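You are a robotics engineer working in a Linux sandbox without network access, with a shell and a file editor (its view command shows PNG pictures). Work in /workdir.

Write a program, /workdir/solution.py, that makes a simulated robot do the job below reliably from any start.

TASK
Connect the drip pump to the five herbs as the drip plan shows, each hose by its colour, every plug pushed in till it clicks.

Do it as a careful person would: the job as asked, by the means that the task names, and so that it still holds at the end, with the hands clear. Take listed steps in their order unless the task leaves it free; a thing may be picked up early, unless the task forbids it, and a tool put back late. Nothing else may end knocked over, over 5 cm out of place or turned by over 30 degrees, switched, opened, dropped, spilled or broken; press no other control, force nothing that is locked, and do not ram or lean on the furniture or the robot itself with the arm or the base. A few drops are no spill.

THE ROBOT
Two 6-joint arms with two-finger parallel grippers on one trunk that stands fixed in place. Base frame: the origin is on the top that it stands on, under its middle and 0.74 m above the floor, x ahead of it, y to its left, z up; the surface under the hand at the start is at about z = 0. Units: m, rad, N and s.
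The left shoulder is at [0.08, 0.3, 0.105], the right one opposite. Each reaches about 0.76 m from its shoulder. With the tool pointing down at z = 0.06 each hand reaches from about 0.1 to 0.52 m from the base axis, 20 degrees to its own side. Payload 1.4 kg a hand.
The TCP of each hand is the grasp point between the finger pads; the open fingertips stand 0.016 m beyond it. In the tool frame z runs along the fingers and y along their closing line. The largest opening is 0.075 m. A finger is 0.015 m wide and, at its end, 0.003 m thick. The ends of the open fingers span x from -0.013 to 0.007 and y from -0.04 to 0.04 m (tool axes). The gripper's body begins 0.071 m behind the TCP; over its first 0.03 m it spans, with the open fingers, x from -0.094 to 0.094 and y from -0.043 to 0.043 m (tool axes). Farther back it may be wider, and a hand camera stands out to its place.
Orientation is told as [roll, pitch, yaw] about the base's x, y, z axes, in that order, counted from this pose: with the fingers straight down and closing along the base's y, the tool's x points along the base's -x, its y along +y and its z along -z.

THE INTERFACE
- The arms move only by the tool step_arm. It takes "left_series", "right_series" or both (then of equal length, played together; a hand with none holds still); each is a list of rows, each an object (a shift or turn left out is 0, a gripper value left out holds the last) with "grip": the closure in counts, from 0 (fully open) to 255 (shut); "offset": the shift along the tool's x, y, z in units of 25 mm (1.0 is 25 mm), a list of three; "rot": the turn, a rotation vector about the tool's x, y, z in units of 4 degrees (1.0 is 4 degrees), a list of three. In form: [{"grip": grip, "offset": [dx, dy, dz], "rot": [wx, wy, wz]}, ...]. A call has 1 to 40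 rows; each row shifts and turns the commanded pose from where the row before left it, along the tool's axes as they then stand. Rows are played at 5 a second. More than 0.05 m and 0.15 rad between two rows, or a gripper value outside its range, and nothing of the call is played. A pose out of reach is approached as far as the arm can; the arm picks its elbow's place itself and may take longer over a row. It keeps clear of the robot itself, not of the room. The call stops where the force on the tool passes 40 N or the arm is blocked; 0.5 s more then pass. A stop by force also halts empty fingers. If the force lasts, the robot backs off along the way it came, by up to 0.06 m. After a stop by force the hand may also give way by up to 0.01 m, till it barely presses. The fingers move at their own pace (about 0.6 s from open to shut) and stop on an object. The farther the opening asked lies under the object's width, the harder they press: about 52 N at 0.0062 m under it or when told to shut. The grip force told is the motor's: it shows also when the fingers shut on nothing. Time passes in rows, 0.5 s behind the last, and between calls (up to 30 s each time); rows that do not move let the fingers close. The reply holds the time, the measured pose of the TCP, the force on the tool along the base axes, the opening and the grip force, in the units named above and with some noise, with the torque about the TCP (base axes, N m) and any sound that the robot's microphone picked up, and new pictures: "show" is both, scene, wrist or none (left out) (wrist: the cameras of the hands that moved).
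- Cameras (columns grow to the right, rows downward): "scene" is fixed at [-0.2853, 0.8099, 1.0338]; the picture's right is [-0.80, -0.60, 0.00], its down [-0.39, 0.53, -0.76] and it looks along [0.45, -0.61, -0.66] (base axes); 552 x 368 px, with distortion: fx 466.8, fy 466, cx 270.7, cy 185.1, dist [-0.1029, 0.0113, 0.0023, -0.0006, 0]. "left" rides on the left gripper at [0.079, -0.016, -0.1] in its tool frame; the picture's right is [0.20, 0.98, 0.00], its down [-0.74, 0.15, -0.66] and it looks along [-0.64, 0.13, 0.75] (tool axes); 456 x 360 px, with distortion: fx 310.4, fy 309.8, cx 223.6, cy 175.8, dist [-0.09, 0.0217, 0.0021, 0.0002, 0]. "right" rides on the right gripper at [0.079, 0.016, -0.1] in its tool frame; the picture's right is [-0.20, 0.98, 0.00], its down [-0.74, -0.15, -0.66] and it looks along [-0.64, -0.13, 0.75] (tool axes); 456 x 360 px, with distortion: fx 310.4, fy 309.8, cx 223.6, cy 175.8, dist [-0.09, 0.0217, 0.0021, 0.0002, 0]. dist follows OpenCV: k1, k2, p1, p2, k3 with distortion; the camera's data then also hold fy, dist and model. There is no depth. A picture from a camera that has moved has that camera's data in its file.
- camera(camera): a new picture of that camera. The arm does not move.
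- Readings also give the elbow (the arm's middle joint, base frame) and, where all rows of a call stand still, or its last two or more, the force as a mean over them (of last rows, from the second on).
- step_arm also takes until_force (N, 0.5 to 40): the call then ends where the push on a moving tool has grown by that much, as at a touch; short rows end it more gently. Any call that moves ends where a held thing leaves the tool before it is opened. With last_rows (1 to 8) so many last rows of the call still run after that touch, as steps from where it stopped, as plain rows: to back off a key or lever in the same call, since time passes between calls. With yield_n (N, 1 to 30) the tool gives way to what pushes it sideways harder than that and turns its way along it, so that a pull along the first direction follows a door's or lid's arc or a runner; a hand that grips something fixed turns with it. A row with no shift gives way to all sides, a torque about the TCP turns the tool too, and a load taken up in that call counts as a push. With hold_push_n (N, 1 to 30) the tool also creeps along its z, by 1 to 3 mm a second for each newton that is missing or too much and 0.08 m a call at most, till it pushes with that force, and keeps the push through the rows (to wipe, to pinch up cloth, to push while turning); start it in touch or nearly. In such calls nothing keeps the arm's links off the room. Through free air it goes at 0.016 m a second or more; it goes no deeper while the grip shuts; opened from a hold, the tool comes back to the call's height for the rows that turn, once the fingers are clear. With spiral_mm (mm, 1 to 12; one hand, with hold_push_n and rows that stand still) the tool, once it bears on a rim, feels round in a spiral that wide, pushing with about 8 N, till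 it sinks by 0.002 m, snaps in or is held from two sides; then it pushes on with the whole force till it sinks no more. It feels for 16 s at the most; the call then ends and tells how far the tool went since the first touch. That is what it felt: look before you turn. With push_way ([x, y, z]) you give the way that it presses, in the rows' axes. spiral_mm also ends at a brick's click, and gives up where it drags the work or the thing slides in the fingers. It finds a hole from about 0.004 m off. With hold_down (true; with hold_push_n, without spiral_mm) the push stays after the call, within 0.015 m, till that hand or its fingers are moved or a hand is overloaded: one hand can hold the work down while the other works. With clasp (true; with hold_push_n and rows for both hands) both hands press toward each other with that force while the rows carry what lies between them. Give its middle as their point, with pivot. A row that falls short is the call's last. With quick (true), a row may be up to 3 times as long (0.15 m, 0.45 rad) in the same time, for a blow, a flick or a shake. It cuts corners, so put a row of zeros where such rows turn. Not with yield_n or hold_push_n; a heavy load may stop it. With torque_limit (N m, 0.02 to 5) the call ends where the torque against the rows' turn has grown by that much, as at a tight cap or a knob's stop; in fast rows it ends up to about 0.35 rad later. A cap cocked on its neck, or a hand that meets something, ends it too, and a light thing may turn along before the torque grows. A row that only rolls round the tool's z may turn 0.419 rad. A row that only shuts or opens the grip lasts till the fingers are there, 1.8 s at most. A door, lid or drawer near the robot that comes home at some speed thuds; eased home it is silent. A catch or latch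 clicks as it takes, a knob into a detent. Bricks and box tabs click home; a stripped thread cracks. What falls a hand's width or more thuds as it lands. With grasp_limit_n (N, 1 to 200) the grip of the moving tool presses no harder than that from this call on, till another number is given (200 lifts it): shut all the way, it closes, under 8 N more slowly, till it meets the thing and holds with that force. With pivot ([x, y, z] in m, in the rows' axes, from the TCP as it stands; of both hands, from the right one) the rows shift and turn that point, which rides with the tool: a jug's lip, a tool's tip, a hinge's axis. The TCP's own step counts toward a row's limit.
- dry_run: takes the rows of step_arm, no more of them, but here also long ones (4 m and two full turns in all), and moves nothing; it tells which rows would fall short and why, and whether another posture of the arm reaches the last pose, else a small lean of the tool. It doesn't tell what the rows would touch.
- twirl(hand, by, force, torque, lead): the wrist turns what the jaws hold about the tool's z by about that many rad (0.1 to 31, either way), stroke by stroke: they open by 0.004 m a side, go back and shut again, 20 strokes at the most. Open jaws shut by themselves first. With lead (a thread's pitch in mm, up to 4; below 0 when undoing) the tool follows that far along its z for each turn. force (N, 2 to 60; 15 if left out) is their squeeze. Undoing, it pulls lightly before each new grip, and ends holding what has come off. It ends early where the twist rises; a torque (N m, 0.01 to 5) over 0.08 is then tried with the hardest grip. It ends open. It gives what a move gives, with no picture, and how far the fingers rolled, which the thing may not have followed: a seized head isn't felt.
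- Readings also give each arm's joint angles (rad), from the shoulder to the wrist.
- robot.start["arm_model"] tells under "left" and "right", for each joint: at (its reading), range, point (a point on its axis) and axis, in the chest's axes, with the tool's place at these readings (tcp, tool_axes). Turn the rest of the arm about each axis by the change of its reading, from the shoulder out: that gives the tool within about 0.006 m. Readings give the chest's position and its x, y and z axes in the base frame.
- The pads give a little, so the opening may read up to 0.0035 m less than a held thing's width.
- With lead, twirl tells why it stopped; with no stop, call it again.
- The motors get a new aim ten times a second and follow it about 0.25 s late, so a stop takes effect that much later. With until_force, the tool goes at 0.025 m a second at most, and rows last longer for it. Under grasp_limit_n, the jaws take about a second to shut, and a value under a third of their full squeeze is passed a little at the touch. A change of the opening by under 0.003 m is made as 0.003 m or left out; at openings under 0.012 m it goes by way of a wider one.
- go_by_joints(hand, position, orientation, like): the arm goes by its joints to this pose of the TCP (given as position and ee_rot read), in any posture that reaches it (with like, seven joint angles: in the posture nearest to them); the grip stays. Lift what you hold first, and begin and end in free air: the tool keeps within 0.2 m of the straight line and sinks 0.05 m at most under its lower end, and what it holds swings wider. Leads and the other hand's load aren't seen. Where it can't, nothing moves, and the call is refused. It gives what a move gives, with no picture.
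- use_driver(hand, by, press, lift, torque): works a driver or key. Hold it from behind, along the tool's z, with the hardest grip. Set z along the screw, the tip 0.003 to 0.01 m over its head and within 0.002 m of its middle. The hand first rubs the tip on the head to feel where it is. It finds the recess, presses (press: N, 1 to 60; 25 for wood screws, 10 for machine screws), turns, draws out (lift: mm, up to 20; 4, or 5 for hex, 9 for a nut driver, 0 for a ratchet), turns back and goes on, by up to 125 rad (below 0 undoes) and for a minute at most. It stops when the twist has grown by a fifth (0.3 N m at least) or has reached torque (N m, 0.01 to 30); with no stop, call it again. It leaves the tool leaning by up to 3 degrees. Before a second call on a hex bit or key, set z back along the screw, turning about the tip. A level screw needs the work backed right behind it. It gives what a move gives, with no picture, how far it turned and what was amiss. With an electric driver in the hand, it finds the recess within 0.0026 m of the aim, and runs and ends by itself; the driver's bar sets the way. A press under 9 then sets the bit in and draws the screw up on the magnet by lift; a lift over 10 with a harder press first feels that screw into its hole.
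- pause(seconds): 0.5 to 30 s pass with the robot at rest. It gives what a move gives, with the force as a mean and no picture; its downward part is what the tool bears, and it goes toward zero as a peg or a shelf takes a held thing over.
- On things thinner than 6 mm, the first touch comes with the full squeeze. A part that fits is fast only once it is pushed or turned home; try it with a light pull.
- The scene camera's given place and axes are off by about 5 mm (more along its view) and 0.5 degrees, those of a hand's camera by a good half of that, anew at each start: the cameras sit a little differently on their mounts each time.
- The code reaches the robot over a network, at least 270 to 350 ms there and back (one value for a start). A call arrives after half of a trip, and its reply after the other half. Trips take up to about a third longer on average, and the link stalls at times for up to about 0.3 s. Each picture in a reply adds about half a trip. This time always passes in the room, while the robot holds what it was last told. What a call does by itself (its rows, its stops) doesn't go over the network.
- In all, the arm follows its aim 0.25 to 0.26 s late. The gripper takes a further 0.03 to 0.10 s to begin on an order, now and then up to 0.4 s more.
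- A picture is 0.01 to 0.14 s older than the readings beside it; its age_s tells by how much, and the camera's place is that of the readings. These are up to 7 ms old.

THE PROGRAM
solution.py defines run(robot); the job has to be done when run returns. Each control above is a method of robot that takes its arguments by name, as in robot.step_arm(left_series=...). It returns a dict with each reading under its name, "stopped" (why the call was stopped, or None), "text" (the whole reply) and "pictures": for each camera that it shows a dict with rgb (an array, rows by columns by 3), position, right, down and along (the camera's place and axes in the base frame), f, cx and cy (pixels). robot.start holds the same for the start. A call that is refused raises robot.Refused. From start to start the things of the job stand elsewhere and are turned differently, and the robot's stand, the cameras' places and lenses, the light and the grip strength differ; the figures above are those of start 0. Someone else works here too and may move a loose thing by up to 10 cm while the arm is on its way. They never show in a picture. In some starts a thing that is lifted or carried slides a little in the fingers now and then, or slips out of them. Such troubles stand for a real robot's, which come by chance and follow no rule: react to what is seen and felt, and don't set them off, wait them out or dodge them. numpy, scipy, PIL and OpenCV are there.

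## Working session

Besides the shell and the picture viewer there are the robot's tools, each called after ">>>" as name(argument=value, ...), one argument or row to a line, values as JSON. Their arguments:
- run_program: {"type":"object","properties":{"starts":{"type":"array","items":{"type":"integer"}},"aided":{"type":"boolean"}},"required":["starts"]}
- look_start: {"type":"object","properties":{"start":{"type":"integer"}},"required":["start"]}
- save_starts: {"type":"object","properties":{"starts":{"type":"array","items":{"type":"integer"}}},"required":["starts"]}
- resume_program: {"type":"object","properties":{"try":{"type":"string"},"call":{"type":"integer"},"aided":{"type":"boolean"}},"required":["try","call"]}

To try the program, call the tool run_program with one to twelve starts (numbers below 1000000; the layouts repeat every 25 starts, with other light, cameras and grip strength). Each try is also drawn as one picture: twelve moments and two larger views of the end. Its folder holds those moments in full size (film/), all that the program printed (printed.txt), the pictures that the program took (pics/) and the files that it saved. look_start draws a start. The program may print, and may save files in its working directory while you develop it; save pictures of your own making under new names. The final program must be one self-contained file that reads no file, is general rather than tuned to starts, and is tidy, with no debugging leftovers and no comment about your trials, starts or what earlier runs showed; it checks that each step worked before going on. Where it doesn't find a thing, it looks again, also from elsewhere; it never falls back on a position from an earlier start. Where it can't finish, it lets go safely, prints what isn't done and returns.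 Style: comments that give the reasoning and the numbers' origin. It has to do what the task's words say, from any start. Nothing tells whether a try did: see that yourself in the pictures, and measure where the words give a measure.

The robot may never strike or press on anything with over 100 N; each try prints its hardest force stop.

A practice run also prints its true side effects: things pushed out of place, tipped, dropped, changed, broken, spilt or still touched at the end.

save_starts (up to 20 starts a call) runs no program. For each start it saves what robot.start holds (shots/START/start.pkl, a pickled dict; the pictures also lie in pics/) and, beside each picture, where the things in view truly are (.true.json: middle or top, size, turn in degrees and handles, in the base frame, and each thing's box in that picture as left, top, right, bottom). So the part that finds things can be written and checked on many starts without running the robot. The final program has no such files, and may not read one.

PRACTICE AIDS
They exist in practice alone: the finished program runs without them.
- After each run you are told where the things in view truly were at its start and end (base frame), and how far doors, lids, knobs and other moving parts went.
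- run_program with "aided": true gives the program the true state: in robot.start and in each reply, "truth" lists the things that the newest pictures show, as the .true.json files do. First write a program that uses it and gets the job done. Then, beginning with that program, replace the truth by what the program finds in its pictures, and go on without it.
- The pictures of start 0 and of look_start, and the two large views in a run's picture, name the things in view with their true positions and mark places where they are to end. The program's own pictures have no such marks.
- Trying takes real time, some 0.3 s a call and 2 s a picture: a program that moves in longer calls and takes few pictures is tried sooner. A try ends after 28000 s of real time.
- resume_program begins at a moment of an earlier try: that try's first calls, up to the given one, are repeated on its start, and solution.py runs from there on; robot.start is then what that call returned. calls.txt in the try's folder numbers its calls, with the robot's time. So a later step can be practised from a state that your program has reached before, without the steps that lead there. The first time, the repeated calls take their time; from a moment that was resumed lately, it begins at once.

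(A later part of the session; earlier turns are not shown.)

```bash
cd /workdir && cat src/80_job.py src/35_plan.py src/40_calib.py
```

```text
# ---------------------------------------------------------------------------- the job

# Left-hand poses (x, y, z, yaw and tilt in degrees), mirrored for the right hand, that show the
# table and the sockets with every joint in several positions. The first three have open fingers.
SURVEY = [(0.20, 0.20, 0.12, -50, 6), (0.20, 0.30, 0.10, -30, 0), (0.22, 0.36, 0.08, 17, 0),
          (0.20, 0.30, 0.15, 10, 15), (0.32, 0.30, 0.08, 0, 40), (0.26, 0.20, 0.13, -35, 15),
          (0.17, 0.12, 0.19, -65, 20), (0.26, -0.04, 0.08, -60, 38), (0.26, 0.00, 0.14, -5, 20),
          (0.32, 0.04, 0.08, 0, 40), (0.22, 0.04, 0.14, 45, 12), (0.27, 0.27, 0.10, 55, 30)]
# Places to look at when a plug isn't where it was expected; each view covers about 0.3 m.
SEARCH = [np.array([x, y, 0.0]) for x in (0.33, 0.18) for y in (-0.44, -0.22, 0.0, 0.22, 0.44)]


class Job:
    def __init__(self, robot):
        self.rig = Rig(robot)
        self.hands = [Hand(self.rig, arm) for arm in self.rig.arms]
        self.plan = {}
        self.expected = {}      # for each socket of the plan: where its plug was last seen or taken

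    @property
    def panel(self):
        return self.rig.panel

    # ------------------------------------------------------------------ looking

    def survey(self):
        """Calibrate both arms and find the panel; returns the plugs seen."""
        rig, views = self.rig, []
        for arm in rig.arms:            # the hands start over the racks, close to the plan's board
            rig.slide(arm, np.array([0.27, 0.28 * arm.side, 0.16]), hand_axes(0, np.radians(12)), rest=2)
            rig.reset_aim(arm)
            print("lag", np.round((arm.command - arm.q) * 1000))  #DBG
        for arm in rig.arms:
            rig.tag = "survey"  #DBG
            for i, (x, y, z, yaw, tilt) in enumerate(SURVEY):
                q, _ = arm.reach(np.array([x, y * arm.side, z]),
                                 hand_axes(np.radians(yaw) * arm.side, np.radians(tilt)))
                views.append(rig.travel(arm, q, 0.07, grip=OPEN if i < 3 else SHUT, rest=2, look=True))
            colours = [view.table_colour() for view in views if view.arm is arm]
            arm.table_colour = np.median([colour for colour in colours if colour is not None], axis=0)
        adjustment = Adjustment(rig.arms, views, rig.panel)
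        errors = adjustment.run()
        print("fit", np.round(errors, 2), adjustment.panel.middle, adjustment.panel.yaw)  #DBG
        rig.panel = adjustment.panel
        return adjustment.plugs

    def read_plan(self):
        self.rig.tag = "plan"  #DBG
        for tilt, aside in ((59, 0.18), (56, 0.18), (62, 0.18), (59, 0.12)):
            for arm in sorted(self.rig.arms, key=lambda arm: arm.parked):
                # From up here the whole plan fits between the fingertips and the picture's edge.
                place = np.array([0.2, self.panel.middle[1] + aside * arm.side, 0.38])
                q, _ = arm.reach(place, hand_axes(-2.4 * aside * arm.side, np.radians(tilt)))
                plan = read_plan(self.rig.travel(arm, q, grip=SHUT, rest=2, look=True), self.panel)
                if plan:
                    return plan
        raise Trouble("the drip plan could not be read")

    def views_of(self, place, first=None):
        """Pictures of a place from above, each from another side; the first arm's come first."""
        rig = self.rig
        for arm in sorted(rig.arms, key=lambda arm: (arm is not first, arm.parked)):
            bearing = np.arctan2(*(place - arm.points[0])[1::-1])
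            for yaw in (0.6 * bearing, 0.6 * bearing + 0.9 * arm.side, 0.6 * bearing - 0.9 * arm.side):
                # This puts the place 0.3 m from the camera, just short of the open fingertips.
                axes = hand_axes(yaw, np.radians(10))
                q, miss = arm.reach(place * [1, 1, 0] - 0.07 * heading(yaw) + 0.15 * UP, axes)
                if miss < 0.02 and rig.clearance(arm, q, 0.075)[0] > 0.02:
                    rig.tag = "find"  #DBG
                    yield rig.travel(arm, q, grip=OPEN, rest=1, look=True)

    def loose_plugs(self, view, index):
        """The plugs on the table that may be the one for this socket, the likeliest first."""
        colour, other = self.hose_of(index)
        plugs = find_plugs(view, colour, self.panel)
        if other in self.panel.seated:      # seen from above, a seated plug seems to lie farther off
            seated = view.hit(view.project(self.panel.socket(other) - BARREL_HALF * self.panel.inward),
                              BARREL_R * UP)[0]
            plugs = [plug for plug in plugs if np.linalg.norm(plug.place - seated) > 0.025]
        else:
            plugs = [plug for plug in plugs if np.linalg.norm(plug.place - self.expected[index])
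                     < np.linalg.norm(plug.place - self.expected[other])]
        return sorted(plugs, key=lambda plug: np.linalg.norm(plug.place - self.expected[index])
                      + 0.1 * (3 - plug.barrel - plug.pin - plug.collar))

    def find(self, index, first):
        """The loose plug for a socket, as it lies now; None if it isn't on the table."""
        def sightings(place, count):
            for _, view in zip(range(count), self.views_of(place, first)):
                yield from self.loose_plugs(view, index)[:1]

        expected = self.expected[index]
        places = sorted(SEARCH, key=lambda place: np.linalg.norm(place - expected))
        for place, count in [(expected, 3)] + [(place, 1) for place in places]:
            plug = next(sightings(place, count), None)
            if plug and not (plug.whole and plug.range < 0.38):     # too far off to tell its way
                self.expected[index] = plug.place
                plug = next(sightings(plug.place, 3), None)
            if plug:
                self.expected[index] = plug.place
                print("  found", show(plug), "match %.2f %.2f %.2f" % (plug.barrel, plug.pin, plug.collar), "moved %.0f" % (1000 * np.linalg.norm(plug.place - expected)))  #DBG
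                return plug
        return None

    # ------------------------------------------------------------------ planning

    def hose_of(self, index):
        """The colour that belongs in a socket, and the socket of that hose's other end."""
        return next((colour, sum(ends) - index) for colour, ends in self.plan.items() if index in ends)

    def grasps(self, plug, tilts, rolls, **options):
        """Hands and grasps that can take a plug, in the order of these rolls (degrees) and tilts.
        Next to the panel or to an arm's foot the hand has to lean away."""
        for roll in np.radians([way * roll for roll in rolls for way in ((1, -1) if roll else (1,))]):
            for tilt in tilts:
                grasp = Grasp.planned(tilt, roll, **options)
                for hand in sorted(self.hands, key=lambda hand: hand.arm.parked):
                    if hand.posture(grasp, plug) is not None:
                        yield hand, grasp

    def free_spot(self, hand, grasp, plug, index, view=None):
        """Where a hand should lay a plug so that it can then be taken for its socket: near, little
        turned and off the other hoses. It may spring back by 15 degrees."""
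        colour, other = self.hose_of(index)
        spots = [Plug(colour, np.array([x, y, BARREL_R]), heading(yaw))
                 for x in np.arange(0.19, 0.33, 0.02) for y in np.arange(-0.4, 0.41, 0.02)
                 for yaw in np.radians([-80, -60, -40, -20, 20, 40, 60, 80])]
        places, yaws = np.array([s.place for s in spots]), np.array([s.yaw for s in spots])
        cost = np.linalg.norm(places - plug.place, axis=1) + 0.12 * np.abs(wrap(yaws - plug.yaw))
        if view:
            taken = np.max([shade for name, shade in view.shades.items() if name != colour], axis=0)
            taken = cv2.GaussianBlur(taken, (0, 0), 0.012 * view.focal / 0.3)
            cost += 0.6 * cv2.remap(taken, view.project(places)[None].astype(np.float32), None,
                                    cv2.INTER_LINEAR, borderValue=0.2)[0]
        if other in self.panel.seated:
            cost += 10 * np.maximum(np.linalg.norm(places - self.panel.socket(other), axis=1) - 0.36, 0)
        takers = [taker for taker in self.hands if taker.serves(index)]
        upright, refused = Grasp(grasp.seat, grasp.axis, grasp.reverse), []
        for spot in (spots[i] for i in np.argsort(cost)):
            if any(spot.yaw == r.yaw and np.linalg.norm(spot.place - r.place) < 0.05 for r in refused):
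                continue
            sprung = Plug(colour, spot.place, heading(spot.yaw + np.radians(15) * np.sign(spot.yaw)))
            if (any(all(taker.posture(Grasp.planned(), p, 0.02) is not None for p in (sprung, spot))
                    for taker in takers) and hand.posture(upright, spot, 0.02) is not None):
                return spot
            refused.append(spot)
        return None

    def choose(self, plug, index):
        """The hand and grasp for a plug, and a spot to lay it first if it can't go straight in."""
        for hand, grasp in self.grasps(plug, [TILT], [0, 10, 18]):
            if hand.serves(index):
                return hand, grasp, None
        for reverse in (False, True):
            for hand, grasp in self.grasps(plug, np.radians([25, 10, 41]), [0, 12, 22, 30], reverse=reverse):
                spot = self.free_spot(hand, grasp, plug, index, plug.view)
                if spot:
                    return hand, grasp, spot
        return None

    # ------------------------------------------------------------------ doing

    def moved(self, index, place):
        """Note that a plug was taken to this place, drawing its hose's other end after it."""
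        other = self.hose_of(index)[1]
        self.expected[index] = place
        span = self.expected[other] - place
        if other not in self.panel.seated:
            self.expected[other] = place + span * min(1.0, 0.42 / np.linalg.norm(span))

    def tug(self, index, plug):
        """Draw a plug that can't be taken, or isn't on the table, into the open by its hose."""
        rig, (colour, other) = self.rig, self.hose_of(index)
        end = plug.place if plug else self.expected[index]
        for _, view in zip(range(3), self.views_of(end + 0.08 * (self.expected[other] - end) / HOSE_LENGTH)):
            stretches = [s for s in find_hose(view, colour, self.panel)
                         if 0.04 < np.linalg.norm(s.place - end) < np.linalg.norm(s.place - self.expected[other])]
            for stretch in sorted(stretches, key=lambda s: np.linalg.norm(s.place - end))[::2]:
                for way in (1, -1):
                    stretch = Plug(colour, stretch.place, way * stretch.axis)
                    for hand, grasp in self.grasps(stretch, np.radians([15]), [0, 12], radius=HOSE_R, above=0.0):
                        return self.draw(hand, grasp, stretch, end, index)
        raise Trouble(f"the {colour} hose cannot be reached")

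    def draw(self, hand, grasp, stretch, end, index):
        rig, arm = self.rig, hand.arm
        print("  tug", arm.name, show(stretch), showg(grasp))  #DBG
        seen = find_hose(hand.hover(grasp, stretch), stretch.colour, self.panel)
        seen = min(seen, key=lambda s: np.linalg.norm(s.place - stretch.place), default=None)
        if seen is None or np.linalg.norm(seen.place - stretch.place) > 0.02:
            raise Trouble(f"the {stretch.colour} hose is not where it was seen")
        stretch = Plug(stretch.colour, seen.place, seen.axis * np.sign(seen.axis @ stretch.axis))
        hand.approach(grasp, stretch, 0.018)
        hand.approach(grasp, stretch, 0)
        rig.follow(arm, [], grip=grip_for(0.003), rest=3)       # half its width: firm, not crushing
        print("   gap", arm.opening)  #DBG
        if arm.opening < 0.0036:
            raise Trouble(f"the fingers missed the {stretch.colour} hose")
        # Lifted by as much as lies between the fingers and the plug, the hose brings the plug along.
        goal = np.array([0.22, np.clip(stretch.place[1], -0.25, 0.25), HOSE_R])
        hand.grasp = Grasp(grasp.seat, grasp.axis)
        place, axes = hand.grasp.pose(goal + 0.006 * UP, stretch.yaw)
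        height = np.clip(np.linalg.norm(stretch.place - end), 0.08, 0.18)
        rig.travel(arm, arm.reach(place, axes)[0], height, rest=1)
        hand.let_go()
        self.moved(index, goal + 0.5 * (end - stretch.place) * [1, 1, 0])

    def attempt(self, index):
        """Bring a plug one step nearer to being seated."""
        colour, other = self.hose_of(index)
        self.rig.anchor = None
        plug = self.find(index, None)
        way = self.choose(plug, index) if plug else None
        if not way:
            return self.tug(index, plug)
        hand, grasp, spot = way
        print("  take", hand.arm.name, showg(grasp), "->", show(spot) if spot else index, "t %.0f" % self.rig.reply["time"])  #DBG
        view = hand.hover(grasp, plug)
        seen = [p for p in self.loose_plugs(view, index) if np.linalg.norm(p.place - plug.place) < 0.03]
        print("   seen", [show(p) for p in seen])  #DBG
        if not seen or seen[0].axis @ plug.axis < 0.8:
            raise Trouble(f"the {colour} plug is not where it was seen")
        hand.pick(grasp, seen[0], view)
        if other in self.panel.seated:
            self.rig.anchor = self.panel.socket(other) - 0.04 * self.panel.inward
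        if spot:
            self.moved(index, spot.place)
            hand.put_down(spot)
        else:
            self.moved(index, self.panel.socket(index) - 0.06 * self.panel.inward)
            hand.insert(colour, index)
            self.panel.seated[index] = colour

    def empty_hands(self, index):
        """After trouble: lay down what is held, and open the fingers."""
        for hand in self.hands:
            if hand.grasp and hand.holds_plug():
                plug = hand.grasp.plug(None, hand.arm.pose)
                hand.draw_back(None)
                spot = self.free_spot(hand, hand.grasp, plug, index)
                if spot:
                    self.moved(index, spot.place)
                    hand.put_down(spot)
            if not hand.arm.parked and hand.arm.opening < AJAR - 0.003:
                hand.let_go()

    def seat(self, index):
        print("socket", index, self.hose_of(index)[0], "t %.0f" % self.rig.reply["time"])  #DBG
        for _ in range(7):
            try:
                self.attempt(index)
            except Trouble as trouble:
                print(f"Trying again: {trouble}.")
                self.empty_hands(index)
            if index in self.panel.seated:
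                return

    def run(self):
        plugs = self.survey()
        print("plugs", [show(p) for p in plugs])  #DBG
        self.plan = self.read_plan()
        for colour, (outlet, pot) in self.plan.items():
            # The end that lies toward the pot's side goes to the pot, so the hose makes no loop.
            side = np.sign(SOCKETS[pot]) * self.panel.left
            ends = sorted((plug for plug in plugs if plug.colour == colour), key=lambda p: p.place @ side)
            places = [plug.place for plug in ends]
            if not ends:
                places = [np.array([0.3, 0, 0]) + reach * side for reach in (-0.22, 0.22)]
            elif np.linalg.norm(places[0] - places[-1]) < 0.2:      # one end only: the hose runs back
                places = sorted([places[0], places[0] - HOSE_LENGTH * np.sign(ends[0].axis @ side) * side],
                                key=lambda place: place @ side)
            self.expected.update({outlet: places[0], pot: places[-1]})
        # Hoses next to the panel go first, before seated ones hang over them.
        for outlet, pot in sorted(self.plan.values(),
                                  key=lambda ends: min(self.panel.gap(self.expected[i]) for i in ends)):
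            self.seat(pot)
            self.seat(outlet)
        for arm in self.rig.arms:
            self.rig.park(arm)
        print("seated", sorted(self.panel.seated), "t %.0f" % self.rig.reply["time"])  #DBG


def run(robot):
    job = Job(robot)
    try:
        job.run()
    finally:  #DBG
        pickle.dump((robot.start, job.rig.log), open("log.pkl", "wb"))  #DBG
def read_plan(view, panel):
    """{colour: (outlet, pot)} as indices of SOCKETS, or None if the plan doesn't show clearly.

    The plan draws the pump as a dark bar with five outlets and, below it, the racks as two brown
    bars with three pots each, all in their real order. Each line starts and ends upright."""
    # Square-on picture of the board, 1 mm a pixel; its exact distance only changes the scale.
    left, height = np.meshgrid(np.arange(0.38, -0.38, -0.001), np.arange(0.46, 0.14, -0.001))
    points = ((panel.middle + 0.12 * panel.inward) * [1, 1, 0]
              + left[..., None] * panel.left + height[..., None] * UP)
    pixels = view.project(points.reshape(-1, 3)).reshape(*left.shape, 2).astype(np.float32)
    image = cv2.remap(view.rgb, pixels, None, cv2.INTER_LINEAR).astype(np.float32) + 4
    shown = view.margin(pixels) >= 0
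    middle = image[120:230, 260:500][shown[120:230, 260:500]]
    if len(middle) < 5000:
        return None
    image /= np.percentile(middle, 70, axis=0)          # the paper becomes 1, 1, 1
    chroma, value = np.log(image[..., ::2] / image[..., 1:2]), image.mean(axis=2)

    def bars(mask, width, lettering):
        """Boxes (left, top, width, height) of the level bars of about this width, from the left."""
        mask = cv2.morphologyEx((mask & shown).astype(np.uint8), cv2.MORPH_CLOSE, np.ones(lettering))
        mask = cv2.morphologyEx(mask, cv2.MORPH_OPEN, np.ones((15, 71)))
        return sorted(tuple(box[:4]) for box in cv2.connectedComponentsWithStats(mask)[2][1:]
                      if 0.9 < box[2] / width < 1.1 and box[3] < 60)

    pump = bars((value < 0.45) & (chroma[..., 0] < 0.1), 261, (1, 31))
    racks = bars((value < 0.55) & (chroma[..., 0] > 0.2), 127, (17, 17))
    if len(pump) != 1 or len(racks) != 2:
        return None

    def line_at(column, row):
        patch = np.s_[int(row) - 2:int(row) + 3, int(column) - 8:int(column) + 9]
        across, brightness = chroma[patch].mean(axis=0), value[patch].mean(axis=0)
        strongest = across[np.linalg.norm(across, axis=1).argmax()]
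        if np.linalg.norm(strongest) > 0.25:
            return max(CHROMA, key=lambda c: strongest @ CHROMA[c] / np.linalg.norm(CHROMA[c]))
        return "white" if brightness.min() < 0.88 * brightness.max() else None     # by its outline

    x, y, width, height = pump[0]
    tops = [line_at(x + (k + 0.5) * width / 5, y + height + 9) for k in range(5)]
    ends = [line_at(x + (k + 0.5) * width / 3, y - 10) for x, y, width, _ in racks for k in range(3)]
    print("plan", pump, racks, tops, ends)  #DBG
    if any(tops.count(colour) != 1 or ends.count(colour) != 1 for colour in COLOURS):
        return None
    return {colour: (tops.index(colour), len(OUTLETS) + ends.index(colour)) for colour in COLOURS}


# ---------------------------------------------------------------------------- calibration

class Adjustment:
    """Fits the arms' calibrations and the panel's place to the plugs and sockets seen in many
    views. The plugs fix the table's plane, the sockets' spacing fixes the scale, and the open
    fingertips tie each camera to its hand."""

    def __init__(self, arms, views, panel):
        self.arms, self.views, self.panel = arms, views, panel
        self.rings = [find_rings(view) for view in views]
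        self.tips = [find_fingertips(view) if view.opening > 0.07 else None for view in views]
        self.ring_marks = [(np.zeros(0, int), np.zeros((0, 2))) for _ in views]
        self.plug_marks = [[] for _ in views]
        self.plugs = []
        seen = [(i, plug) for i, view in enumerate(views) for colour in COLOURS
                for plug in find_plugs(view, colour, Panel(panel.middle[0] + 0.05, 0, 0))
                if plug.whole and plug.barrel > 0.7 and plug.range < 0.55]
        # Uncalibrated views agree within 0.12 m, and a hose's two ends lie far wider apart.
        for i, plug in sorted(seen, key=lambda item: item[1].range):
            same = [k for k, other in enumerate(self.plugs) if other.colour == plug.colour
                    and np.linalg.norm(other.place - plug.place) < 0.12]
            if not same:
                self.plugs.append(plug)
            self.plug_marks[i].append((same[0] if same else len(self.plugs) - 1, plug.pixel))

    def match_rings(self):
        """Place the row of sockets by vote, then name each ring seen."""
        hits = [view.hit(rings, SOCKET_Z * UP) for view, rings in zip(self.views, self.rings) if len(rings)]
        if sum(map(len, hits)) < 12:
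            raise Trouble("too few sockets were seen")
        x = np.median(np.vstack(hits)[:, 0])
        best = None
        for yaw in np.radians(np.arange(-12, 12.1, 1.5)):
            panel = Panel(x, 0, yaw)
            points = np.vstack([view.hit(rings, panel.middle, panel.inward)
                                for view, rings in zip(self.views, self.rings) if len(rings)])
            along = (points[np.abs(points[:, 2] - SOCKET_Z) < 0.02] - panel.middle) @ panel.left
            for shift in np.arange(-0.2, 0.2, 0.003):
                off = np.abs(along[:, None] - shift - SOCKETS).min(axis=1)
                votes = np.maximum(1 - off / 0.015, 0).sum()
                if best is None or votes > best[0]:
                    best = (votes, Panel(*(panel.middle + shift * panel.left)[:2], yaw))
        self.panel = best[1]
        self.name_rings(0.018)

    def name_rings(self, tolerance):
        sockets = self.panel.socket(slice(None))
        for i, (view, rings) in enumerate(zip(self.views, self.rings)):
            if len(rings):
                points = view.hit(rings, self.panel.middle, self.panel.inward)
                off = np.linalg.norm(points[:, None] - sockets, axis=2)
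                near = off.min(axis=1) < tolerance
                self.ring_marks[i] = (off.argmin(axis=1)[near], rings[near])

    def fit(self, *losses):
        """Returns the median error in pixels of each arm's views."""
        size = len(Arm.PRIOR)
        count = size * len(self.arms)
        prior = np.r_[np.tile(Arm.PRIOR, len(self.arms)), self.panel.middle[:2],
                      self.panel.yaw, np.ravel([[*plug.place[:2], BARREL_R] for plug in self.plugs])]
        # A plug may lie on another hose, so its height is only nearly known.
        spread = np.r_[np.tile(Arm.SPREAD, len(self.arms)), 0.1, 0.1, 0.1,
                       np.tile([0.2, 0.2, 0.0006], len(self.plugs))]
        values = prior.copy()
        values[:count] = np.concatenate([arm.calibration for arm in self.arms])
        posed = {}

        def errors(values):
            sockets = Panel(*values[count:count + 3]).socket(slice(None))
            plugs = values[count + 3:].reshape(-1, 3)
            result = []
            for view, marks, (names, rings), tips in zip(self.views, self.plug_marks, self.ring_marks,
                                                         self.tips):
                calibration = values[size * self.arms.index(view.arm):][:size]
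                if posed.get(view) != calibration.tobytes():
                    posed[view] = calibration.tobytes()
                    view.calibrate(calibration)
                points = [sockets[names]] + [plugs[k] for k, _ in marks]
                pixels = [rings] + [pixel for _, pixel in marks]
                if tips is not None:
                    points.append(view.tool[0] + FINGERTIPS @ view.tool[1].T)
                    pixels.append(tips)
                result.append((view.project(np.vstack(points)) - np.vstack(pixels)).ravel())
            return result

        # Marks are good to half a pixel; the robust loss drops a plug that was moved meanwhile.
        for loss in losses:
            values = least_squares(lambda v: np.r_[np.concatenate(errors(v)) / 0.5, (v - prior) / spread],
                                   values, x_scale=np.minimum(spread, 0.01), loss=loss, f_scale=2.5,
                                   max_nfev=15, ftol=1e-4).x
        for k, arm in enumerate(self.arms):
            arm.calibration = values[size * k:size * (k + 1)]
        self.panel = Panel(*values[count:count + 3])
        for plug, place in zip(self.plugs, values[count + 3:].reshape(-1, 3)):
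            plug.place = place
        left = errors(values)
        return [np.median(np.abs(np.concatenate([e for e, view in zip(left, self.views) if view.arm is arm])))
                for arm in self.arms]

    def run(self):
        self.fit("linear", "soft_l1", "cauchy")
        self.match_rings()
        self.fit("soft_l1", "cauchy")
        self.name_rings(0.005)
        return self.fit("cauchy")
```

```bash
cd /workdir && sed -n 70,88p src/30_vision.py; cat dev/replay.py dev/pics.py dev/low.py dev/lowset.py dev/shape.py dev/t_restore.py build.sh; cat tmp/e.py
```

```text
        """For each hose colour, and for "dark", a map from 0 to 1 of how much a pixel is of it."""
        if self._shades is None:
            neutral = self.arm.table_colour if self.arm else self.table_colour()
            pixels = (cv2.GaussianBlur(self.rgb.astype(np.float32), (0, 0), 0.6) + 4) \
                / neutral.astype(np.float32)
            a, b = np.log(pixels[..., 0] / pixels[..., 1]), np.log(pixels[..., 2] / pixels[..., 1])
            value, saturation = pixels.max(axis=2), np.hypot(a, b)
            shades = {"dark": np.clip((0.6 - value) / 0.25, 0, 1)}
            for colour, (ca, cb) in CHROMA.items():
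                # A pixel on an edge lies on the line from grey to the colour; wood and pots lie off it.
                size = np.hypot(ca, cb)
                share, off = (a * ca + b * cb) / size ** 2, np.abs(a * cb - b * ca) / size
                shades[colour] = (np.clip((share - 0.2) / 0.5, 0, 1)
                                  * np.clip((0.17 + 0.12 * share - off) / 0.08, 0, 1)
                                  * np.clip((value - 0.15) / 0.1, 0, 1))
            # White is told from the table by being 1.5 times as bright as the table around it.
            grey = pixels.mean(axis=2)
            table = np.where((saturation < 0.15) & (grey > 0.55), grey, 1.0)[::4, ::4]
            table = cv2.medianBlur(np.clip(table * 100, 0, 255).astype(np.uint8), 27) / 100
import os
os.environ['OMP_NUM_THREADS']='1'
import glob, pickle, numpy as np, cv2
exec(''.join(open(f).read() for f in sorted(glob.glob('/workdir/src/[1-9]*.py'))))
from tools import up, grid
def load(run):
    start, log = pickle.load(open(f'/workdir/runs/{run}/log.pkl','rb'))
    return start, log
def view_of(start, r, name, cal=None, tab=None):
    arm = Arm(start, name); k = 0 if name=='left' else 1
    arm.note(r); arm.calibration = r['cals'][k] if cal is None else cal[k]
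    arm.table_colour = r['tabs'][k] if tab is None else tab[k]
    return View(r['pictures'][name], arm)
def save(name, img): cv2.imwrite('/workdir/tmp/'+name+'.png', np.ascontiguousarray(img[...,::-1]))
def draw_plug(v, im, p, s, origin, col=(255,0,255)):
    along, radius, angle = plug_outline()
    sw=np.cross(p.axis,v.place-p.place); sw/=np.linalg.norm(sw)
    out=np.outer(np.cos(angle),np.cross(sw,p.axis))+np.outer(np.sin(angle),sw)
    for u in v.project(np.vstack([p.place+np.outer(along,p.axis)+out*radius[:,None],p.place+PIN_END*p.axis])):
        cv2.circle(im,tuple(np.round((u-origin+0.5)*s-0.5).astype(int)),1,col,-1)
def draw_ring(v, im, c, P, s, origin, col=(0,255,255)):
    a=np.radians(np.arange(0,360,20))
    for r in (0.0085,0.0035):
        for u in v.project(c+r*(np.outer(np.cos(a),P.left)+np.outer(np.sin(a),UP))):
            cv2.circle(im,tuple(np.round((u-origin+0.5)*s-0.5).astype(int)),1,col,-1)
def crop_at(v, pt, w=55, h=50, s=3.5):
    c=np.clip(v.project(pt)[0].astype(int),[w,h],[v.width-w,v.height-h])
    im=v.rgb[c[1]-h:c[1]+h,c[0]-w:c[0]+w]
    return up(np.clip(255*(im/v.arm.table_colour*0.55)**0.8,0,255).astype(np.uint8),s), c-[w,h]
def label(im,t):
    im=np.ascontiguousarray(im[::-1,::-1]); cv2.putText(im,t,(5,15),0,0.5,(255,255,0),1); return im
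np.set_printoptions(suppress=True,linewidth=200)
exec(open('/workdir/dev/replay.py').read())
import sys
run=sys.argv[1]; tags=sys.argv[2].split(','); n=int(sys.argv[3]) if len(sys.argv)>3 else 4
sel=eval('slice(%s)'%sys.argv[4]) if len(sys.argv)>4 else slice(None)
start,log=load(run)
ims=[]
for i,r in enumerate(log):
    for name,p in r['pictures'].items():
        if r['tag'] in tags and name!='scene':
            im=np.ascontiguousarray(p['rgb'][::-1,::-1])
            cv2.putText(im,f"{i} {r['tag']} {name[0]}",(5,15),0,0.5,(255,255,0),1); ims.append(im)
ims=ims[sel]
print(len(ims)); save('p',grid(ims,n))
# usage: low.py RUN[,RUN..] tags ncols slice : enlarged crops around the fingertips
exec(open('/workdir/dev/replay.py').read())
import sys
tags=sys.argv[2].split(','); n=int(sys.argv[3]); sel=eval('slice(%s)'%sys.argv[4]) if len(sys.argv)>4 else slice(None)
ims=[]
for run in sys.argv[1].split(','):
    start,log=load(run); mine=[]
    for i,r in enumerate(log):
        for name,p in r['pictures'].items():
            if r['tag'] in tags and name!='scene': mine.append((i,r,name))
    for i,r,name in mine[sel]:
        v=view_of(start,r,name)
        im,o=crop_at(v,v.tool[0]+v.tool[1]@[0,0,0.016],60,60,2.5)
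        ims.append(label(im,f"{run[-7:]} {i} {r['tag']} {name[0]}"))
print(len(ims)); save('p',grid(ims,n))
# builds tmp/lowset.pkl: every 'low' picture of aided runs with the true plug pose
exec(open('/workdir/dev/replay.py').read())
import sys
items=[]
for d in sorted(sum((glob.glob(f'/workdir/runs/{p}_*') for p in sys.argv[1:]),[])):
    run=d.split('/')[-1]
    try: start,log=load(run)
    except Exception as e: print(run,e); continue
    st={k:v for k,v in start.items() if k!='pictures'}
    near=None
    for i,r in enumerate(log):
        for name,p in r['pictures'].items():
            if name=='scene' or r['tag'] not in('low','lifted'): continue
            v=view_of(start,r,name)
            T=r.get('truth',[])
            P=[t for t in T if 'plug' in t['name']]
            if not P: print('no truth',run,i); continue
            t=min(P,key=lambda t:np.linalg.norm(np.array(t['centre'])-v.tool[0]-[0.012,0,-0.01]))
            c=np.array(t['centre']); colour=t['name'].split()[0]
            if np.linalg.norm(c-v.tool[0])>0.045: print('far',run,i); continue
            H=[h for h in T if h['name']==colour+' hose']
            axis=None
            if H:
                e=np.array(min(H[0]['corners'],key=lambda e:np.linalg.norm(c-e))); axis=(c-e); L=np.linalg.norm(axis); axis/=L
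            items.append(dict(run=run,i=i,name=name,start=st,r=dict(r,pictures={name:p}),colour=colour,centre=c,axis=axis,L=L if H else None,t=t))
pickle.dump(items,open('/workdir/tmp/lowset.pkl','wb')); print(len(items)); print(items[0]['t'], [np.round(i['L'],4) for i in items[:8] if i['L']])
exec(open('/workdir/dev/replay.py').read())
# shape: front along, rear rim along, inner R, collar base r, collar end along, collar end r
S0=np.array([0.012,-0.0123,0.0064,0.0046,-0.021,0.0031]); SS=np.array([0.0012,0.0006,0.0003,0.0003,0.0008,0.0002])
ARCS=[(-80,80,17),(85,165,9),(195,275,9),(-110,110,17),(-115,115,19),(-95,95,11)]
ang=np.radians(np.r_[np.concatenate([np.linspace(*a) for a in ARCS]),[90]*4,[-90]*4])
grp=np.r_[np.repeat([0,1,1,2,3,4],[a[2] for a in ARCS]),[5]*8]
def fit2(views,guess,spread,shape=None,count=1500):
    frame=turn(guess.yaw*UP)@turn([0,-guess.pitch,0])
    def score(s):
        ch=s[:,:5]*spread; places=guess.place+ch[:,:3]@frame.T; axes=heading(ch[:,3],ch[:,4]).T@frame.T
        S=S0+s[:,6:]*SS if shape is None else np.tile(shape,(len(s),1))
        n=len(s); one=np.ones(n)
        along=np.c_[S[:,0],S[:,1],-0.014*one,-0.014*one,S[:,4],0*one][:,grp]; along[:,grp==5]=np.tile(np.linspace(-0.008,0.008,4),2)
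        radius=np.c_[0.008*one,0.008*one,S[:,2],S[:,3],S[:,5],0.008*one][:,grp]
        total=0
        for v in views:
            sw=np.cross(axes,v.place-places); sw/=np.linalg.norm(sw,axis=1,keepdims=True)
            out=np.cross(sw,axes)[:,None]*np.cos(ang)[:,None]+sw[:,None]*np.sin(ang)[:,None]
            phase=np.arctan2(sw[0]@frame[:,2],sw[0]@frame[:,1])
            a=(ang+phase+0.3*s[:,5:6])%(np.pi/4)-np.pi/8
            r=radius*np.where(grp<3,np.cos(np.pi/8)/np.cos(a),np.where(grp==5,np.cos(np.pi/8-np.abs(a)),1))
            pts=places[:,None]+axes[:,None]*along[...,None]+out*r[...,None]
            across,lw=(np.linalg.norm(x,axis=2) for x in v.slopes(pts,out[0]))
            e=np.maximum(across-lw,0); total=total+(e/(e+0.08)).mean(axis=1)
        return total/len(views)
    b,q=best_of(score,12 if shape is None else 6,count)
    ch=b[:5]*spread; p=Plug(guess.colour,guess.place+frame@ch[:3],frame@heading(ch[3],ch[4])); p.quality=q; p.b=b
    return p
if __name__=='__main__':
  R=[]
  for run in ('022_start14','022_start18','022_start5','022_start11','022_start3'):
    start,log=load(run)
    for i,r in enumerate(log):
        if r['tag']=='near' and r['pictures']:
            name=list(r['pictures'])[0]; v=view_of(start,r,name)
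            tilt=np.degrees(np.arccos(-v.tool[1][2,2]))
            if tilt>33: continue
            j=i-1
            while log[j]['tag']!='hover' or not log[j]['pictures']: j-=1
            h=view_of(start,log[j],name)
            ps=[p for c in COLOURS for p in find_plugs(h,c,Panel(*r['panel']))]
            p=min(ps,key=lambda p:np.linalg.norm(p.place-v.tool[0]))
            p=fit2([h,v],p,np.array([0.003,0.002,0.0015,0.1,0.06]),S0)
            f=fit2([h,v],p,np.array([0.001,0.0005,0.0007,0.02,0.02]),None,3000)
            R.append(S0+f.b[6:]*SS); print(run,i,p.colour,'tilt %.0f q %.2f %.2f pitch %.1f'%(tilt,p.quality,f.quality,np.degrees(f.pitch)),np.round(R[-1]*1000,1))
  print(np.round(np.median(R,axis=0)*1000,2))
def restore(robot, run, call):
    start, log = pickle.load(open(f'/workdir/runs/{run}/log.pkl', 'rb'))
    class R: pass
    R.start = start
    rig = Rig(R); rig.robot = robot
    r = log[call - 1]
    assert abs(r['time'] - robot.start['time']) < 30, (r['time'], robot.start['time'])
    for k, a in enumerate(rig.arms):
        a.calibration, a.table_colour = r['cals'][k], r['tabs'][k]
        a.note(robot.start); a.aim, a.command, a.slack = r['aims'][k], r['commands'][k], r['slacks'][k]
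    rig.panel = Panel(*r['panel']); rig.start = start; rig.reply = robot.start
    rig.log = log[:call]
    return rig
def truth(rig, name, near):
    T = [np.array(t['centre']) for t in rig.reply.get('truth', []) if t['name'] == name]
    return np.round(min(T, key=lambda c: np.linalg.norm(c - near)) * 1000, 1) if T else None
#!/bin/sh
cat src/[1-9]*.py > solution.py && python -c "import ast;ast.parse(open('/workdir/solution.py').read())" && wc -l solution.py
import json,glob,numpy as np
for s in range(25):
    T={}
    for f in glob.glob(f'shots/{s}/pics/*.true.json'):
        d=json.load(open(f)); d=d if isinstance(d,list) else d.get('things',d)
        for t in d: T[(t['name'],tuple(t['centre']))]=t
    out=[]
    for c in ['blue','yellow','red','white','green']:
        H=[t for k,t in T.items() if k[0]==c+' hose']; P=[t for k,t in T.items() if k[0]==c+' plug']
        s_=c[0].upper()+':'
        for p in sorted(P,key=lambda p:-p['centre'][1]):
            pc=np.array(p['centre'])
            if H:
                e=min(H[0]['corners'],key=lambda e:np.linalg.norm(pc-e)); a=pc-e; yaw=np.degrees(np.arctan2(a[1],a[0]))
            else: yaw=np.nan
            s_+='(%3.0f,%4.0f%s|%.0f)'%(pc[0]*1000,pc[1]*1000,'' if pc[2]<.0095 else ',z%.0f'%(pc[2]*1000),yaw)
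        if len(P)<2 and H: s_+='h%.0f'%(H[0]['centre'][0]*1000)
        out.append(s_)
    print(s,' '.join(out))
```

View /workdir/start0/pics/000_scene.png

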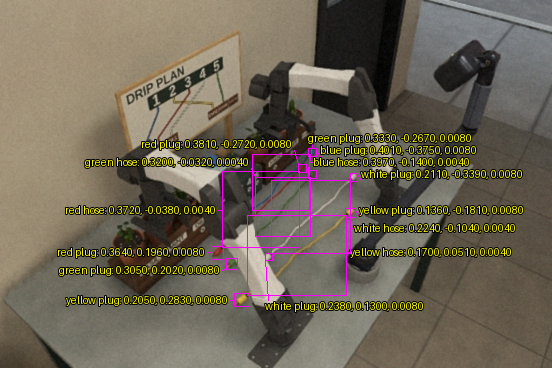

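```bash
cd /workdir && python tmp/e.py; python dev/pics.py 022_start3 hover,near,low 6 0,24
```

```text
0 B:(401,-375|-90)h397 Y:(205, 283|79)(136,-181|-98) R:(364, 196|93)(381,-272|-90) W:(238, 130|85)(211,-339|-93) G:(305, 202|95)(333,-267|-85)
1 B:(273, 145|90)(346,-316|-74) Y:(257, 364|71)( 91, -75|-112) R:(374, 171|82)(273,-286|-106) W:(234,-224|-79)h197 G:(308, 315|90)(411,-137|-65)
2 B:(346, 353|95)(422,-110|-82) Y:(149,-236|-93)h159 R:(304,-290,z10|-101)h324 W:(256, 240|95)(371,-214|-68) G:(320, 255|82)h299
3 B:(293, 268|87)(286,-201|-93) Y:(225, 275|80)(139,-187|-100) R:(381, 297|85)(265,-148|-124) W:(226,  82|85)(194,-386|-93) G:(374,-332|-79)h338
4 B:(188,  25,z13|139)(350,-391|-90) Y:(172, 299|93)(187,-170|-90) R:(384, 235|87)(365,-234|-93) W:(198,-324|-93)h208 G:(277,-323|-79)h268
5 B:(318, 379|90)(328, -90|-90) Y:(179, 325|87)(141,-143|-93) R:(367, 294|90)(384,-175|-90) W:(240, 204|87)(218,-265|-93) G:(350, 190|74)(277,-273|-93)
6 B:(273, 178|93)(292,-291|-87) Y:(165, 326|90)(153,-143|-93) R:(365, 199|98)(372,-269|-93) W:(208, 133|98)(257,-333|-85) G:(280, 299|98)(417,-147|-68)
7 B:(345, 289|85)(415,-172|-74) Y:(194, 317|85)(149,-150|-95) R:(417, 178|82)(357,-287|-98) W:(216, 153|101)(303,-308|-77) G:(244, 223|95)(335,-236|-71)
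8 B:(361, 136|90)(346,-333|-93) Y:(297, 374|74)(182, -80|-103) R:(405, 240|90)(406,-229|-90) W:(342,  84|54)(243,-361|-87) G:(232, 223|101)(300,-241|-82)
9 B:(402, 419|87)h387 Y:(156, 403|95)h176 R:(336, 234|93)h346 W:h240 G:(302, 279|87)h292
10 B:(306, 217|80)h280 Y:(293, 333|77)(173,-120|-104) R:(386, 304|90)(392,-165|-87) W:(231, 312|82)(241,-155|-85) G:(347, 329|82)(290,-136|-98)
11 B:(263, 238|90)(272,-230|-90) Y:(156, 199|90)(150,-270|-90) R:(364, 313|93)(379,-156|-90) W:(172, 349|98)(238,-116|-82) G:(282, 332|93)(312,-136|-85)
12 B:(259, 116|87)(244,-353|-93) Y:(366, 159|90)(290,-301|-103) R:(383, 281|93)(388,-188|-87) W:(244, 312|87)(225,-156|-93) G:(307, 192|85)(408,-256|-59)
13 B:(278,  95|103)(395,-359|-77) Y:(190,-250|-87)h182 R:(371, 218|90)(393,-250|-87) W:(262, 306|87)(240,-163|-93) G:(364, 345|85)(308,-121|-98)
14 B:(365,-327|-62)h294 Y:(138, 151|93)(166,-317|-85) R:(367, 250|87)(468,-138,z123|-35) W:(252, 225|77)(140,-230|-109) G:(388, 165|82)(277,-289|-111)
15 B:(288, -17|87)(272,-486|-93) Y:(224, 256|85)(178,-211|-95) R:(403,  39|87)(380,-429|-93) W:(245,  52|87)(283,-415|-79) G:(319,-342|-98)h350
16 B:(230, 310|95)(276,-156|-85) Y:(124, 196|95)(177,-270|-82) R:(353, 349|93)(371,-119|-87) W:(285, 309|85)(218,-154|-93) G:(339, 271|87)(323,-198|-90)
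17 B:(281, 182|90)(285,-287|-90) Y:(153,-130|-93)h159 R:(397,  98|90)(358,-369|-95) W:(241, 121|87)h228 G:(331, 309|98)(401,-155|-82)
18 B:(245, 186|90)(345,-268|-72) Y:(121, 240|98)(174,-226|-82) R:(332, 178|95)(382,-288|-85) W:(285, 152|79)(260,-315|-87) G:(272, 277|103)(232,-176|-118)
19 B:(256, 478|101)(335,  15|-79) Y:(136, 312|95)(191,-153|-82) R:(348, 335|95)(334,-127|-107) W:(338, 402|85)(228, -53|-107) G:(403, 245|79)(335,-218|-101)
20 B:(388, 318|73)(256,-129|-114) Y:(146, 129|101)(169,-337|-95) R:(389, 227|87)(364,-241|-93) W:(217,-204|-85)h204 G:(319, 286|98)(334,-180|-85)
21 B:(265, 137|93)(271,-332|-90) Y:(192,  71|87)h188 R:(419,  46|68)(275,-398|-98) W:(333, 245|95)(389,-221|-82) G:(406, 102|90)(404,-367|-93)
22 B:(369, 236|87)(326,-232|-95) Y:(311, 398|60)(176, -40|-87) R:(360, 441|87)(317, -26|-93) W:(244, 337|95)(235,-130|-98) G:(302, 311|90)h305
23 B:(420, 104|93)(350,-358|-106) Y:(206, 352|85)(161,-114|-95) R:(385, 193,z10|101)(363,-265|-109) W:(235, 118|93)(249,-351|-87) G:(319, 159|90)(397,-301|-77)
24 B:(279, 154|90)(267,-315|-90) Y:(274, 344|72)(151,-109|-106) R:(371, 286|93)(386,-182|-87) W:(302, 139|60)(162,-303|-98) G:(396, 203|90)(398,-266|-90)
24
```

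```bash
cd /workdir && cat runs/022_start3/printed.txt | cut -c1-150 | grep -v "^     F" | head -150
```

```text
lag [ 0.  3. -2.  2.  0. -2.]
lag [ 0. -0.  0.  0.  2.  1.]
fit [0.35 0.28] [ 0.42323312 -0.05002237  0.05      ] -0.001457185545750264
plugs ['white [ 186. -384.    9.] yaw -89 pitch 0.0 q 0.00', 'green [319. 130.   9.] yaw 90 pitch 0.0 q 0.00', 'green [ 366. -329.    8.] yaw -72 pitc
plan [(np.int32(274), np.int32(60), np.int32(263), np.int32(37))] [(np.int32(217), np.int32(200), np.int32(129), np.int32(27)), (np.int32(464), np.int
socket 6 red t 107
  found red [373. 295.   8.] yaw 86 pitch 0.0 q 0.00 match 0.90 0.26 0.46 moved 1
  take left seat [ 1.4  0.  13.9] tilt 25.0 skew 0.0 roll -12 -> red [330. 300.   8.] yaw 40 pitch 0.0 q 0.00 t 114
   seen ['red [374. 294.   8.] yaw 86 pitch 0.0 q 0.00']
   fit  red [374. 295.   6.] yaw 84 pitch -1.5 q 0.51
      settle [ 3.5 -0.7 -1.4] [-0.3 -0.9  0.1] [-1. -3.  9.]
   miss [ 3.5 -0.7 -1.4] gap 0.015
   expect  seat [ 2.3  0.  15.3] tilt 26.7 skew 0.0 roll 0
  found red [321. 314.   8.] yaw 71 pitch 0.0 q 0.00 match 0.85 0.29 0.29 moved 17
  take left seat [-1.8  0.  15.7] tilt 41.0 skew 0.0 roll 0 -> 6 t 135
   seen []
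Trying again: the red plug is not where it was seen.
  found red [322. 314.   8.] yaw 71 pitch 0.0 q 0.00 match 0.86 0.29 0.30 moved 1
  take left seat [-1.8  0.  15.7] tilt 41.0 skew 0.0 roll 0 -> 6 t 143
   seen ['red [321. 320.   8.] yaw 60 pitch 0.0 q 0.00']
   fit  red [320. 321.   8.] yaw 64 pitch -8.4 q 0.51
   miss [ 1.7 -1.5  0.3] gap 0.0147
   expect  seat [-1.6  0.  15.1] tilt 49.6 skew 0.0 roll 0
      settle [-2.9  0.4 -3. ] [ 0.6  1.  -0.2] [-0. -1.  2.]
   in hand seat [-2.6  1.2 13.2] tilt 52.5 skew 0.1 roll 0 q 0.43 ring [ 0.4 -0.4 -0.2] q 0.35
   spiral stopped in row 3 (left hand): it sank and bears again, or is tip [19.4  2.3 -0.7] twist [0.  1.6 0.3] heard: snap
socket 2 red t 177
  found red [ 262. -125.    8.] yaw -78 pitch 0.0 q 0.00 match 0.84 0.46 0.59 moved 10
  take left seat [-1.8  0.  15.7] tilt 41.0 skew 0.0 roll 0 -> 2 t 182
   seen ['red [ 267. -130.    8.] yaw -79 pitch 0.0 q 0.00']
   fit  red [ 267. -130.    8.] yaw -78 pitch 0.6 q 0.54
   miss [-0.   0.3 -0.1] gap 0.0154
   expect  seat [-1.3  0.  15.5] tilt 40.7 skew 0.0 roll 0
   in hand seat [-2.   1.2 16. ] tilt 42.8 skew -0.1 roll 0 q 0.48 ring [ 0.1 -0.  -0.9] q 0.58
   spiral stopped in row 3 (left hand): it sank and bears again, or is tip [14.4  0.7 -2.5] twist [ 0.7  2.8 -1.9] 
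socket 9 green t 228
  found green [ 365. -330.    8.] yaw -80 pitch 0.0 q 0.00 match 0.88 0.63 0.51 moved 1
  take right seat [-0.1  0.  17.7] tilt 41.0 skew 0.0 roll 18 -> 9 t 235
   seen ['green [ 365. -327.    8.] yaw -79 pitch 0.0 q 0.00']
   fit  green [ 366. -331.    6.] yaw -77 pitch -1.8 q 0.50
      settle [ 4.3  0.7 -1.3] [ 1.  -0.9 -0.5] [-5.  6. 14.]
   miss [ 4.3  0.7 -1.3] gap 0.0154
   expect  seat [ 1.7  0.  18. ] tilt 43.5 skew 0.0 roll 0
      settle [-5.1 -1.9 -2.2] [-0.8  1.4  0.3] [-3.  1. -1.]
   in hand seat [ 0.6 -0.3 16.4] tilt 42.0 skew 0.3 roll 0 q 0.54 ring [ 0.3 -2.8 -0.8] q 0.64
   spiral None tip [ -1.9  -2.1 -18.8] twist [ 2.7 14.2 -0. ] 
   in hand seat [ 0.5 -0.2 16.2] tilt 41.9 skew 1.0 roll 0 q 0.53 ring [ 0.4 -0.4 -0.5] q 0.68
   spiral stopped in row 3 (right hand): it sank and bears again, or i tip [ 9.3  0.4 -5.3] twist [-1.6  9.6 -0.9] 
socket 4 green t 310
  found green [322.  57.   8.] yaw 82 pitch 0.0 q 0.00 match 0.89 0.72 0.64 moved 30
  take right seat [-1.8  0.  15.7] tilt 41.0 skew 0.0 roll 0 -> 4 t 314
   seen ['green [323.  60.   8.] yaw 82 pitch 0.0 q 0.00']
   fit  green [323.  60.   8.] yaw 83 pitch -0.2 q 0.44
   miss [ 0.5 -0.1  0.3] gap 0.0154
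   expect  seat [-1.7  0.  15.5] tilt 41.5 skew 0.0 roll 0
   in hand seat [-0.7 -0.6 13.2] tilt 39.5 skew -1.7 roll 0 q 0.42 ring [ 0.1 -1.1 -1.3] q 0.50
Trying again: the green plug sits badly in the fingers.
  found green [417. -36.   8.] yaw -24 pitch 0.0 q 0.00 match 0.77 0.03 0.68 moved 121
Trying again: the green hose cannot be reached.
  found green [419. -58.   8.] yaw 14 pitch 0.0 q 0.00 match 0.69 0.00 0.47 moved 22
  tug right green [342. -25.   3.] yaw -10 pitch -0.0 q 0.00 seat [ 4.2  0.  15.5] tilt 15.0 skew 0.0 roll 12
Trying again: the green hose is not where it was seen.
  tug right green [342. -26.   3.] yaw -10 pitch -0.0 q 0.00 seat [ 4.2  0.  15.5] tilt 15.0 skew 0.0 roll 12
Trying again: the green hose is not where it was seen.
Trying again: the green hose cannot be reached.
Trying again: the green hose cannot be reached.
Trying again: the green hose cannot be reached.
socket 5 blue t 559
  found blue [255. 291.   8.] yaw 92 pitch 0.0 q 0.00 match 0.91 0.39 0.50 moved 41
  take left seat [-0.1  0.  17.7] tilt 41.0 skew 0.0 roll 18 -> 5 t 566
   seen ['blue [260. 284.   8.] yaw 94 pitch 0.0 q 0.00']
Trying again: the blue plug does not lie where it can be taken like this.
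  found blue [254. 289.   8.] yaw 91 pitch 0.0 q 0.00 match 0.90 0.27 0.55 moved 2
  take left seat [-0.1  0.  17.7] tilt 41.0 skew 0.0 roll 18 -> 5 t 576
   seen ['blue [261. 284.   8.] yaw 93 pitch 0.0 q 0.00']
Trying again: the blue plug does not lie where it can be taken like this.
  found blue [255. 290.   8.] yaw 91 pitch 0.0 q 0.00 match 0.90 0.35 0.48 moved 1
  take left seat [-0.1  0.  17.7] tilt 41.0 skew 0.0 roll 18 -> 5 t 586
   seen ['blue [261. 284.   8.] yaw 93 pitch 0.0 q 0.00']
Trying again: the blue plug does not lie where it can be taken like this.
  found blue [255. 290.   8.] yaw 91 pitch 0.0 q 0.00 match 0.91 0.37 0.62 moved 0
  take left seat [-0.1  0.  17.7] tilt 41.0 skew 0.0 roll 18 -> 5 t 596
   seen ['blue [261. 283.   8.] yaw 95 pitch 0.0 q 0.00']
Trying again: the blue plug does not lie where it can be taken like this.
  found blue [255. 290.   8.] yaw 91 pitch 0.0 q 0.00 match 0.90 0.37 0.51 moved 1
  take left seat [-0.1  0.  17.7] tilt 41.0 skew 0.0 roll 18 -> 5 t 606
   seen ['blue [261. 284.   8.] yaw 93 pitch 0.0 q 0.00']
Trying again: the blue plug does not lie where it can be taken like this.
  found blue [254. 290.   8.] yaw 91 pitch 0.0 q 0.00 match 0.90 0.32 0.54 moved 0
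  take left seat [-0.1  0.  17.7] tilt 41.0 skew 0.0 roll 18 -> 5 t 616
   seen ['blue [261. 284.   8.] yaw 96 pitch 0.0 q 0.00']
Trying again: the blue plug does not lie where it can be taken like this.
  found blue [255. 290.   8.] yaw 91 pitch 0.0 q 0.00 match 0.90 0.36 0.58 moved 0
  take left seat [-0.1  0.  17.7] tilt 41.0 skew 0.0 roll 18 -> 5 t 626
   seen ['blue [261. 284.   8.] yaw 92 pitch 0.0 q 0.00']
Trying again: the blue plug does not lie where it can be taken like this.
socket 0 blue t 631
  found blue [ 309. -167.    8.] yaw -99 pitch 0.0 q 0.00 match 0.71 0.47 0.66 moved 43
  take left seat [-1.8  0.  15.7] tilt 41.0 skew 0.0 roll 0 -> 0 t 639
   seen []
Trying again: the blue plug is not where it was seen.
  found blue [ 309. -167.    8.] yaw -98 pitch 0.0 q 0.00 match 0.79 0.54 0.61 moved 0
  take left seat [-1.8  0.  15.7] tilt 41.0 skew 0.0 roll 0 -> 0 t 662
   seen ['blue [ 306. -175.    8.] yaw -96 pitch 0.0 q 0.00']
   fit  blue [ 306. -173.    9.] yaw -92 pitch -8.3 q 0.55
   miss [ 0.7 -1.8 -0.3] gap 0.0147
   expect  seat [ 7.2  0.  19.9] tilt 51.0 skew 0.0 roll 0
Trying again: the left arm stopped: stopped in row 18 (left hand): the force on the tool passed its limit at 40 N (the readings are from after the sto
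  found blue [ 331. -158.    8.] yaw -67 pitch 0.0 q 0.00 match 0.83 0.28 0.37 moved 18
  take right seat [-1.8  0.  15.7] tilt 41.0 skew 0.0 roll 0 -> 0 t 702
   seen ['blue [ 340. -159.    8.] yaw -37 pitch 0.0 q 0.00']
   fit  blue [ 339. -161.    6.] yaw -49 pitch -10.9 q 0.29
   miss [-0.5  1.8 -1.8] gap 0.0147
   expect  seat [ 0.7  0.  15.9] tilt 41.6 skew 0.0 roll 0
   in hand seat [ 0.8 -1.1 12.3] tilt 56.7 skew 0.6 roll 0 q 0.51 ring [ 0.9 -0.1  0.2] q 0.54
   spiral None tip [17.6 -0.9  2.3] twist [-5.1  0.5  0.9] 
   in hand seat [ 2.4 -0.3 12.2] tilt 58.9 skew 0.7 roll 0 q 0.52 ring [0.1 2.6 0.4] q 0.47
   spiral stopped in row 3 (right hand): it sank and bears again, or i tip [17.9 -3.1 -0.2] twist [-2.1  1.   0.8] 
   in hand seat [ 2.8 -0.4 12.8] tilt 60.2 skew 1.5 roll 0 q 0.48 ring [0.1 2.  0.2] q 0.41
   spiral stopped in row 3 (right hand): it sank and bears again, or i tip [17.4 -2.2 -1.8] twist [-0.1  4.1  3. ] 
Trying again: the blue plug does not click in.
Traceback (most recent call last):
  File "solution.py", line 1399, in seat
    self.attempt(index)
    ~~~~~~~~~~~~^^^^^^^
  File "solution.py", line 1379, in attempt
    hand.insert(colour, index)
    ~~~~~~~~~~~^^^^^^^^^^^^^^^
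  File "solution.py", line 1146, in insert
    raise Trouble(f"the {colour} plug does not click in")
<run_path>.Trouble: the blue plug does not click in

During handling of the above exception, another exception occurred:

Traceback (most recent call last):
  File "solution.py", line 1434, in run
    job.run()
    ~~~~~~~^^
  File "solution.py", line 1425, in run
    self.seat(outlet)
    ~~~~~~~~~^^^^^^^^
  File "solution.py", line 1402, in seat
    self.empty_hands(index)
    ~~~~~~~~~~~~~~~~^^^^^^^
  File "solution.py", line 1391, in empty_hands
    hand.put_down(spot)
```

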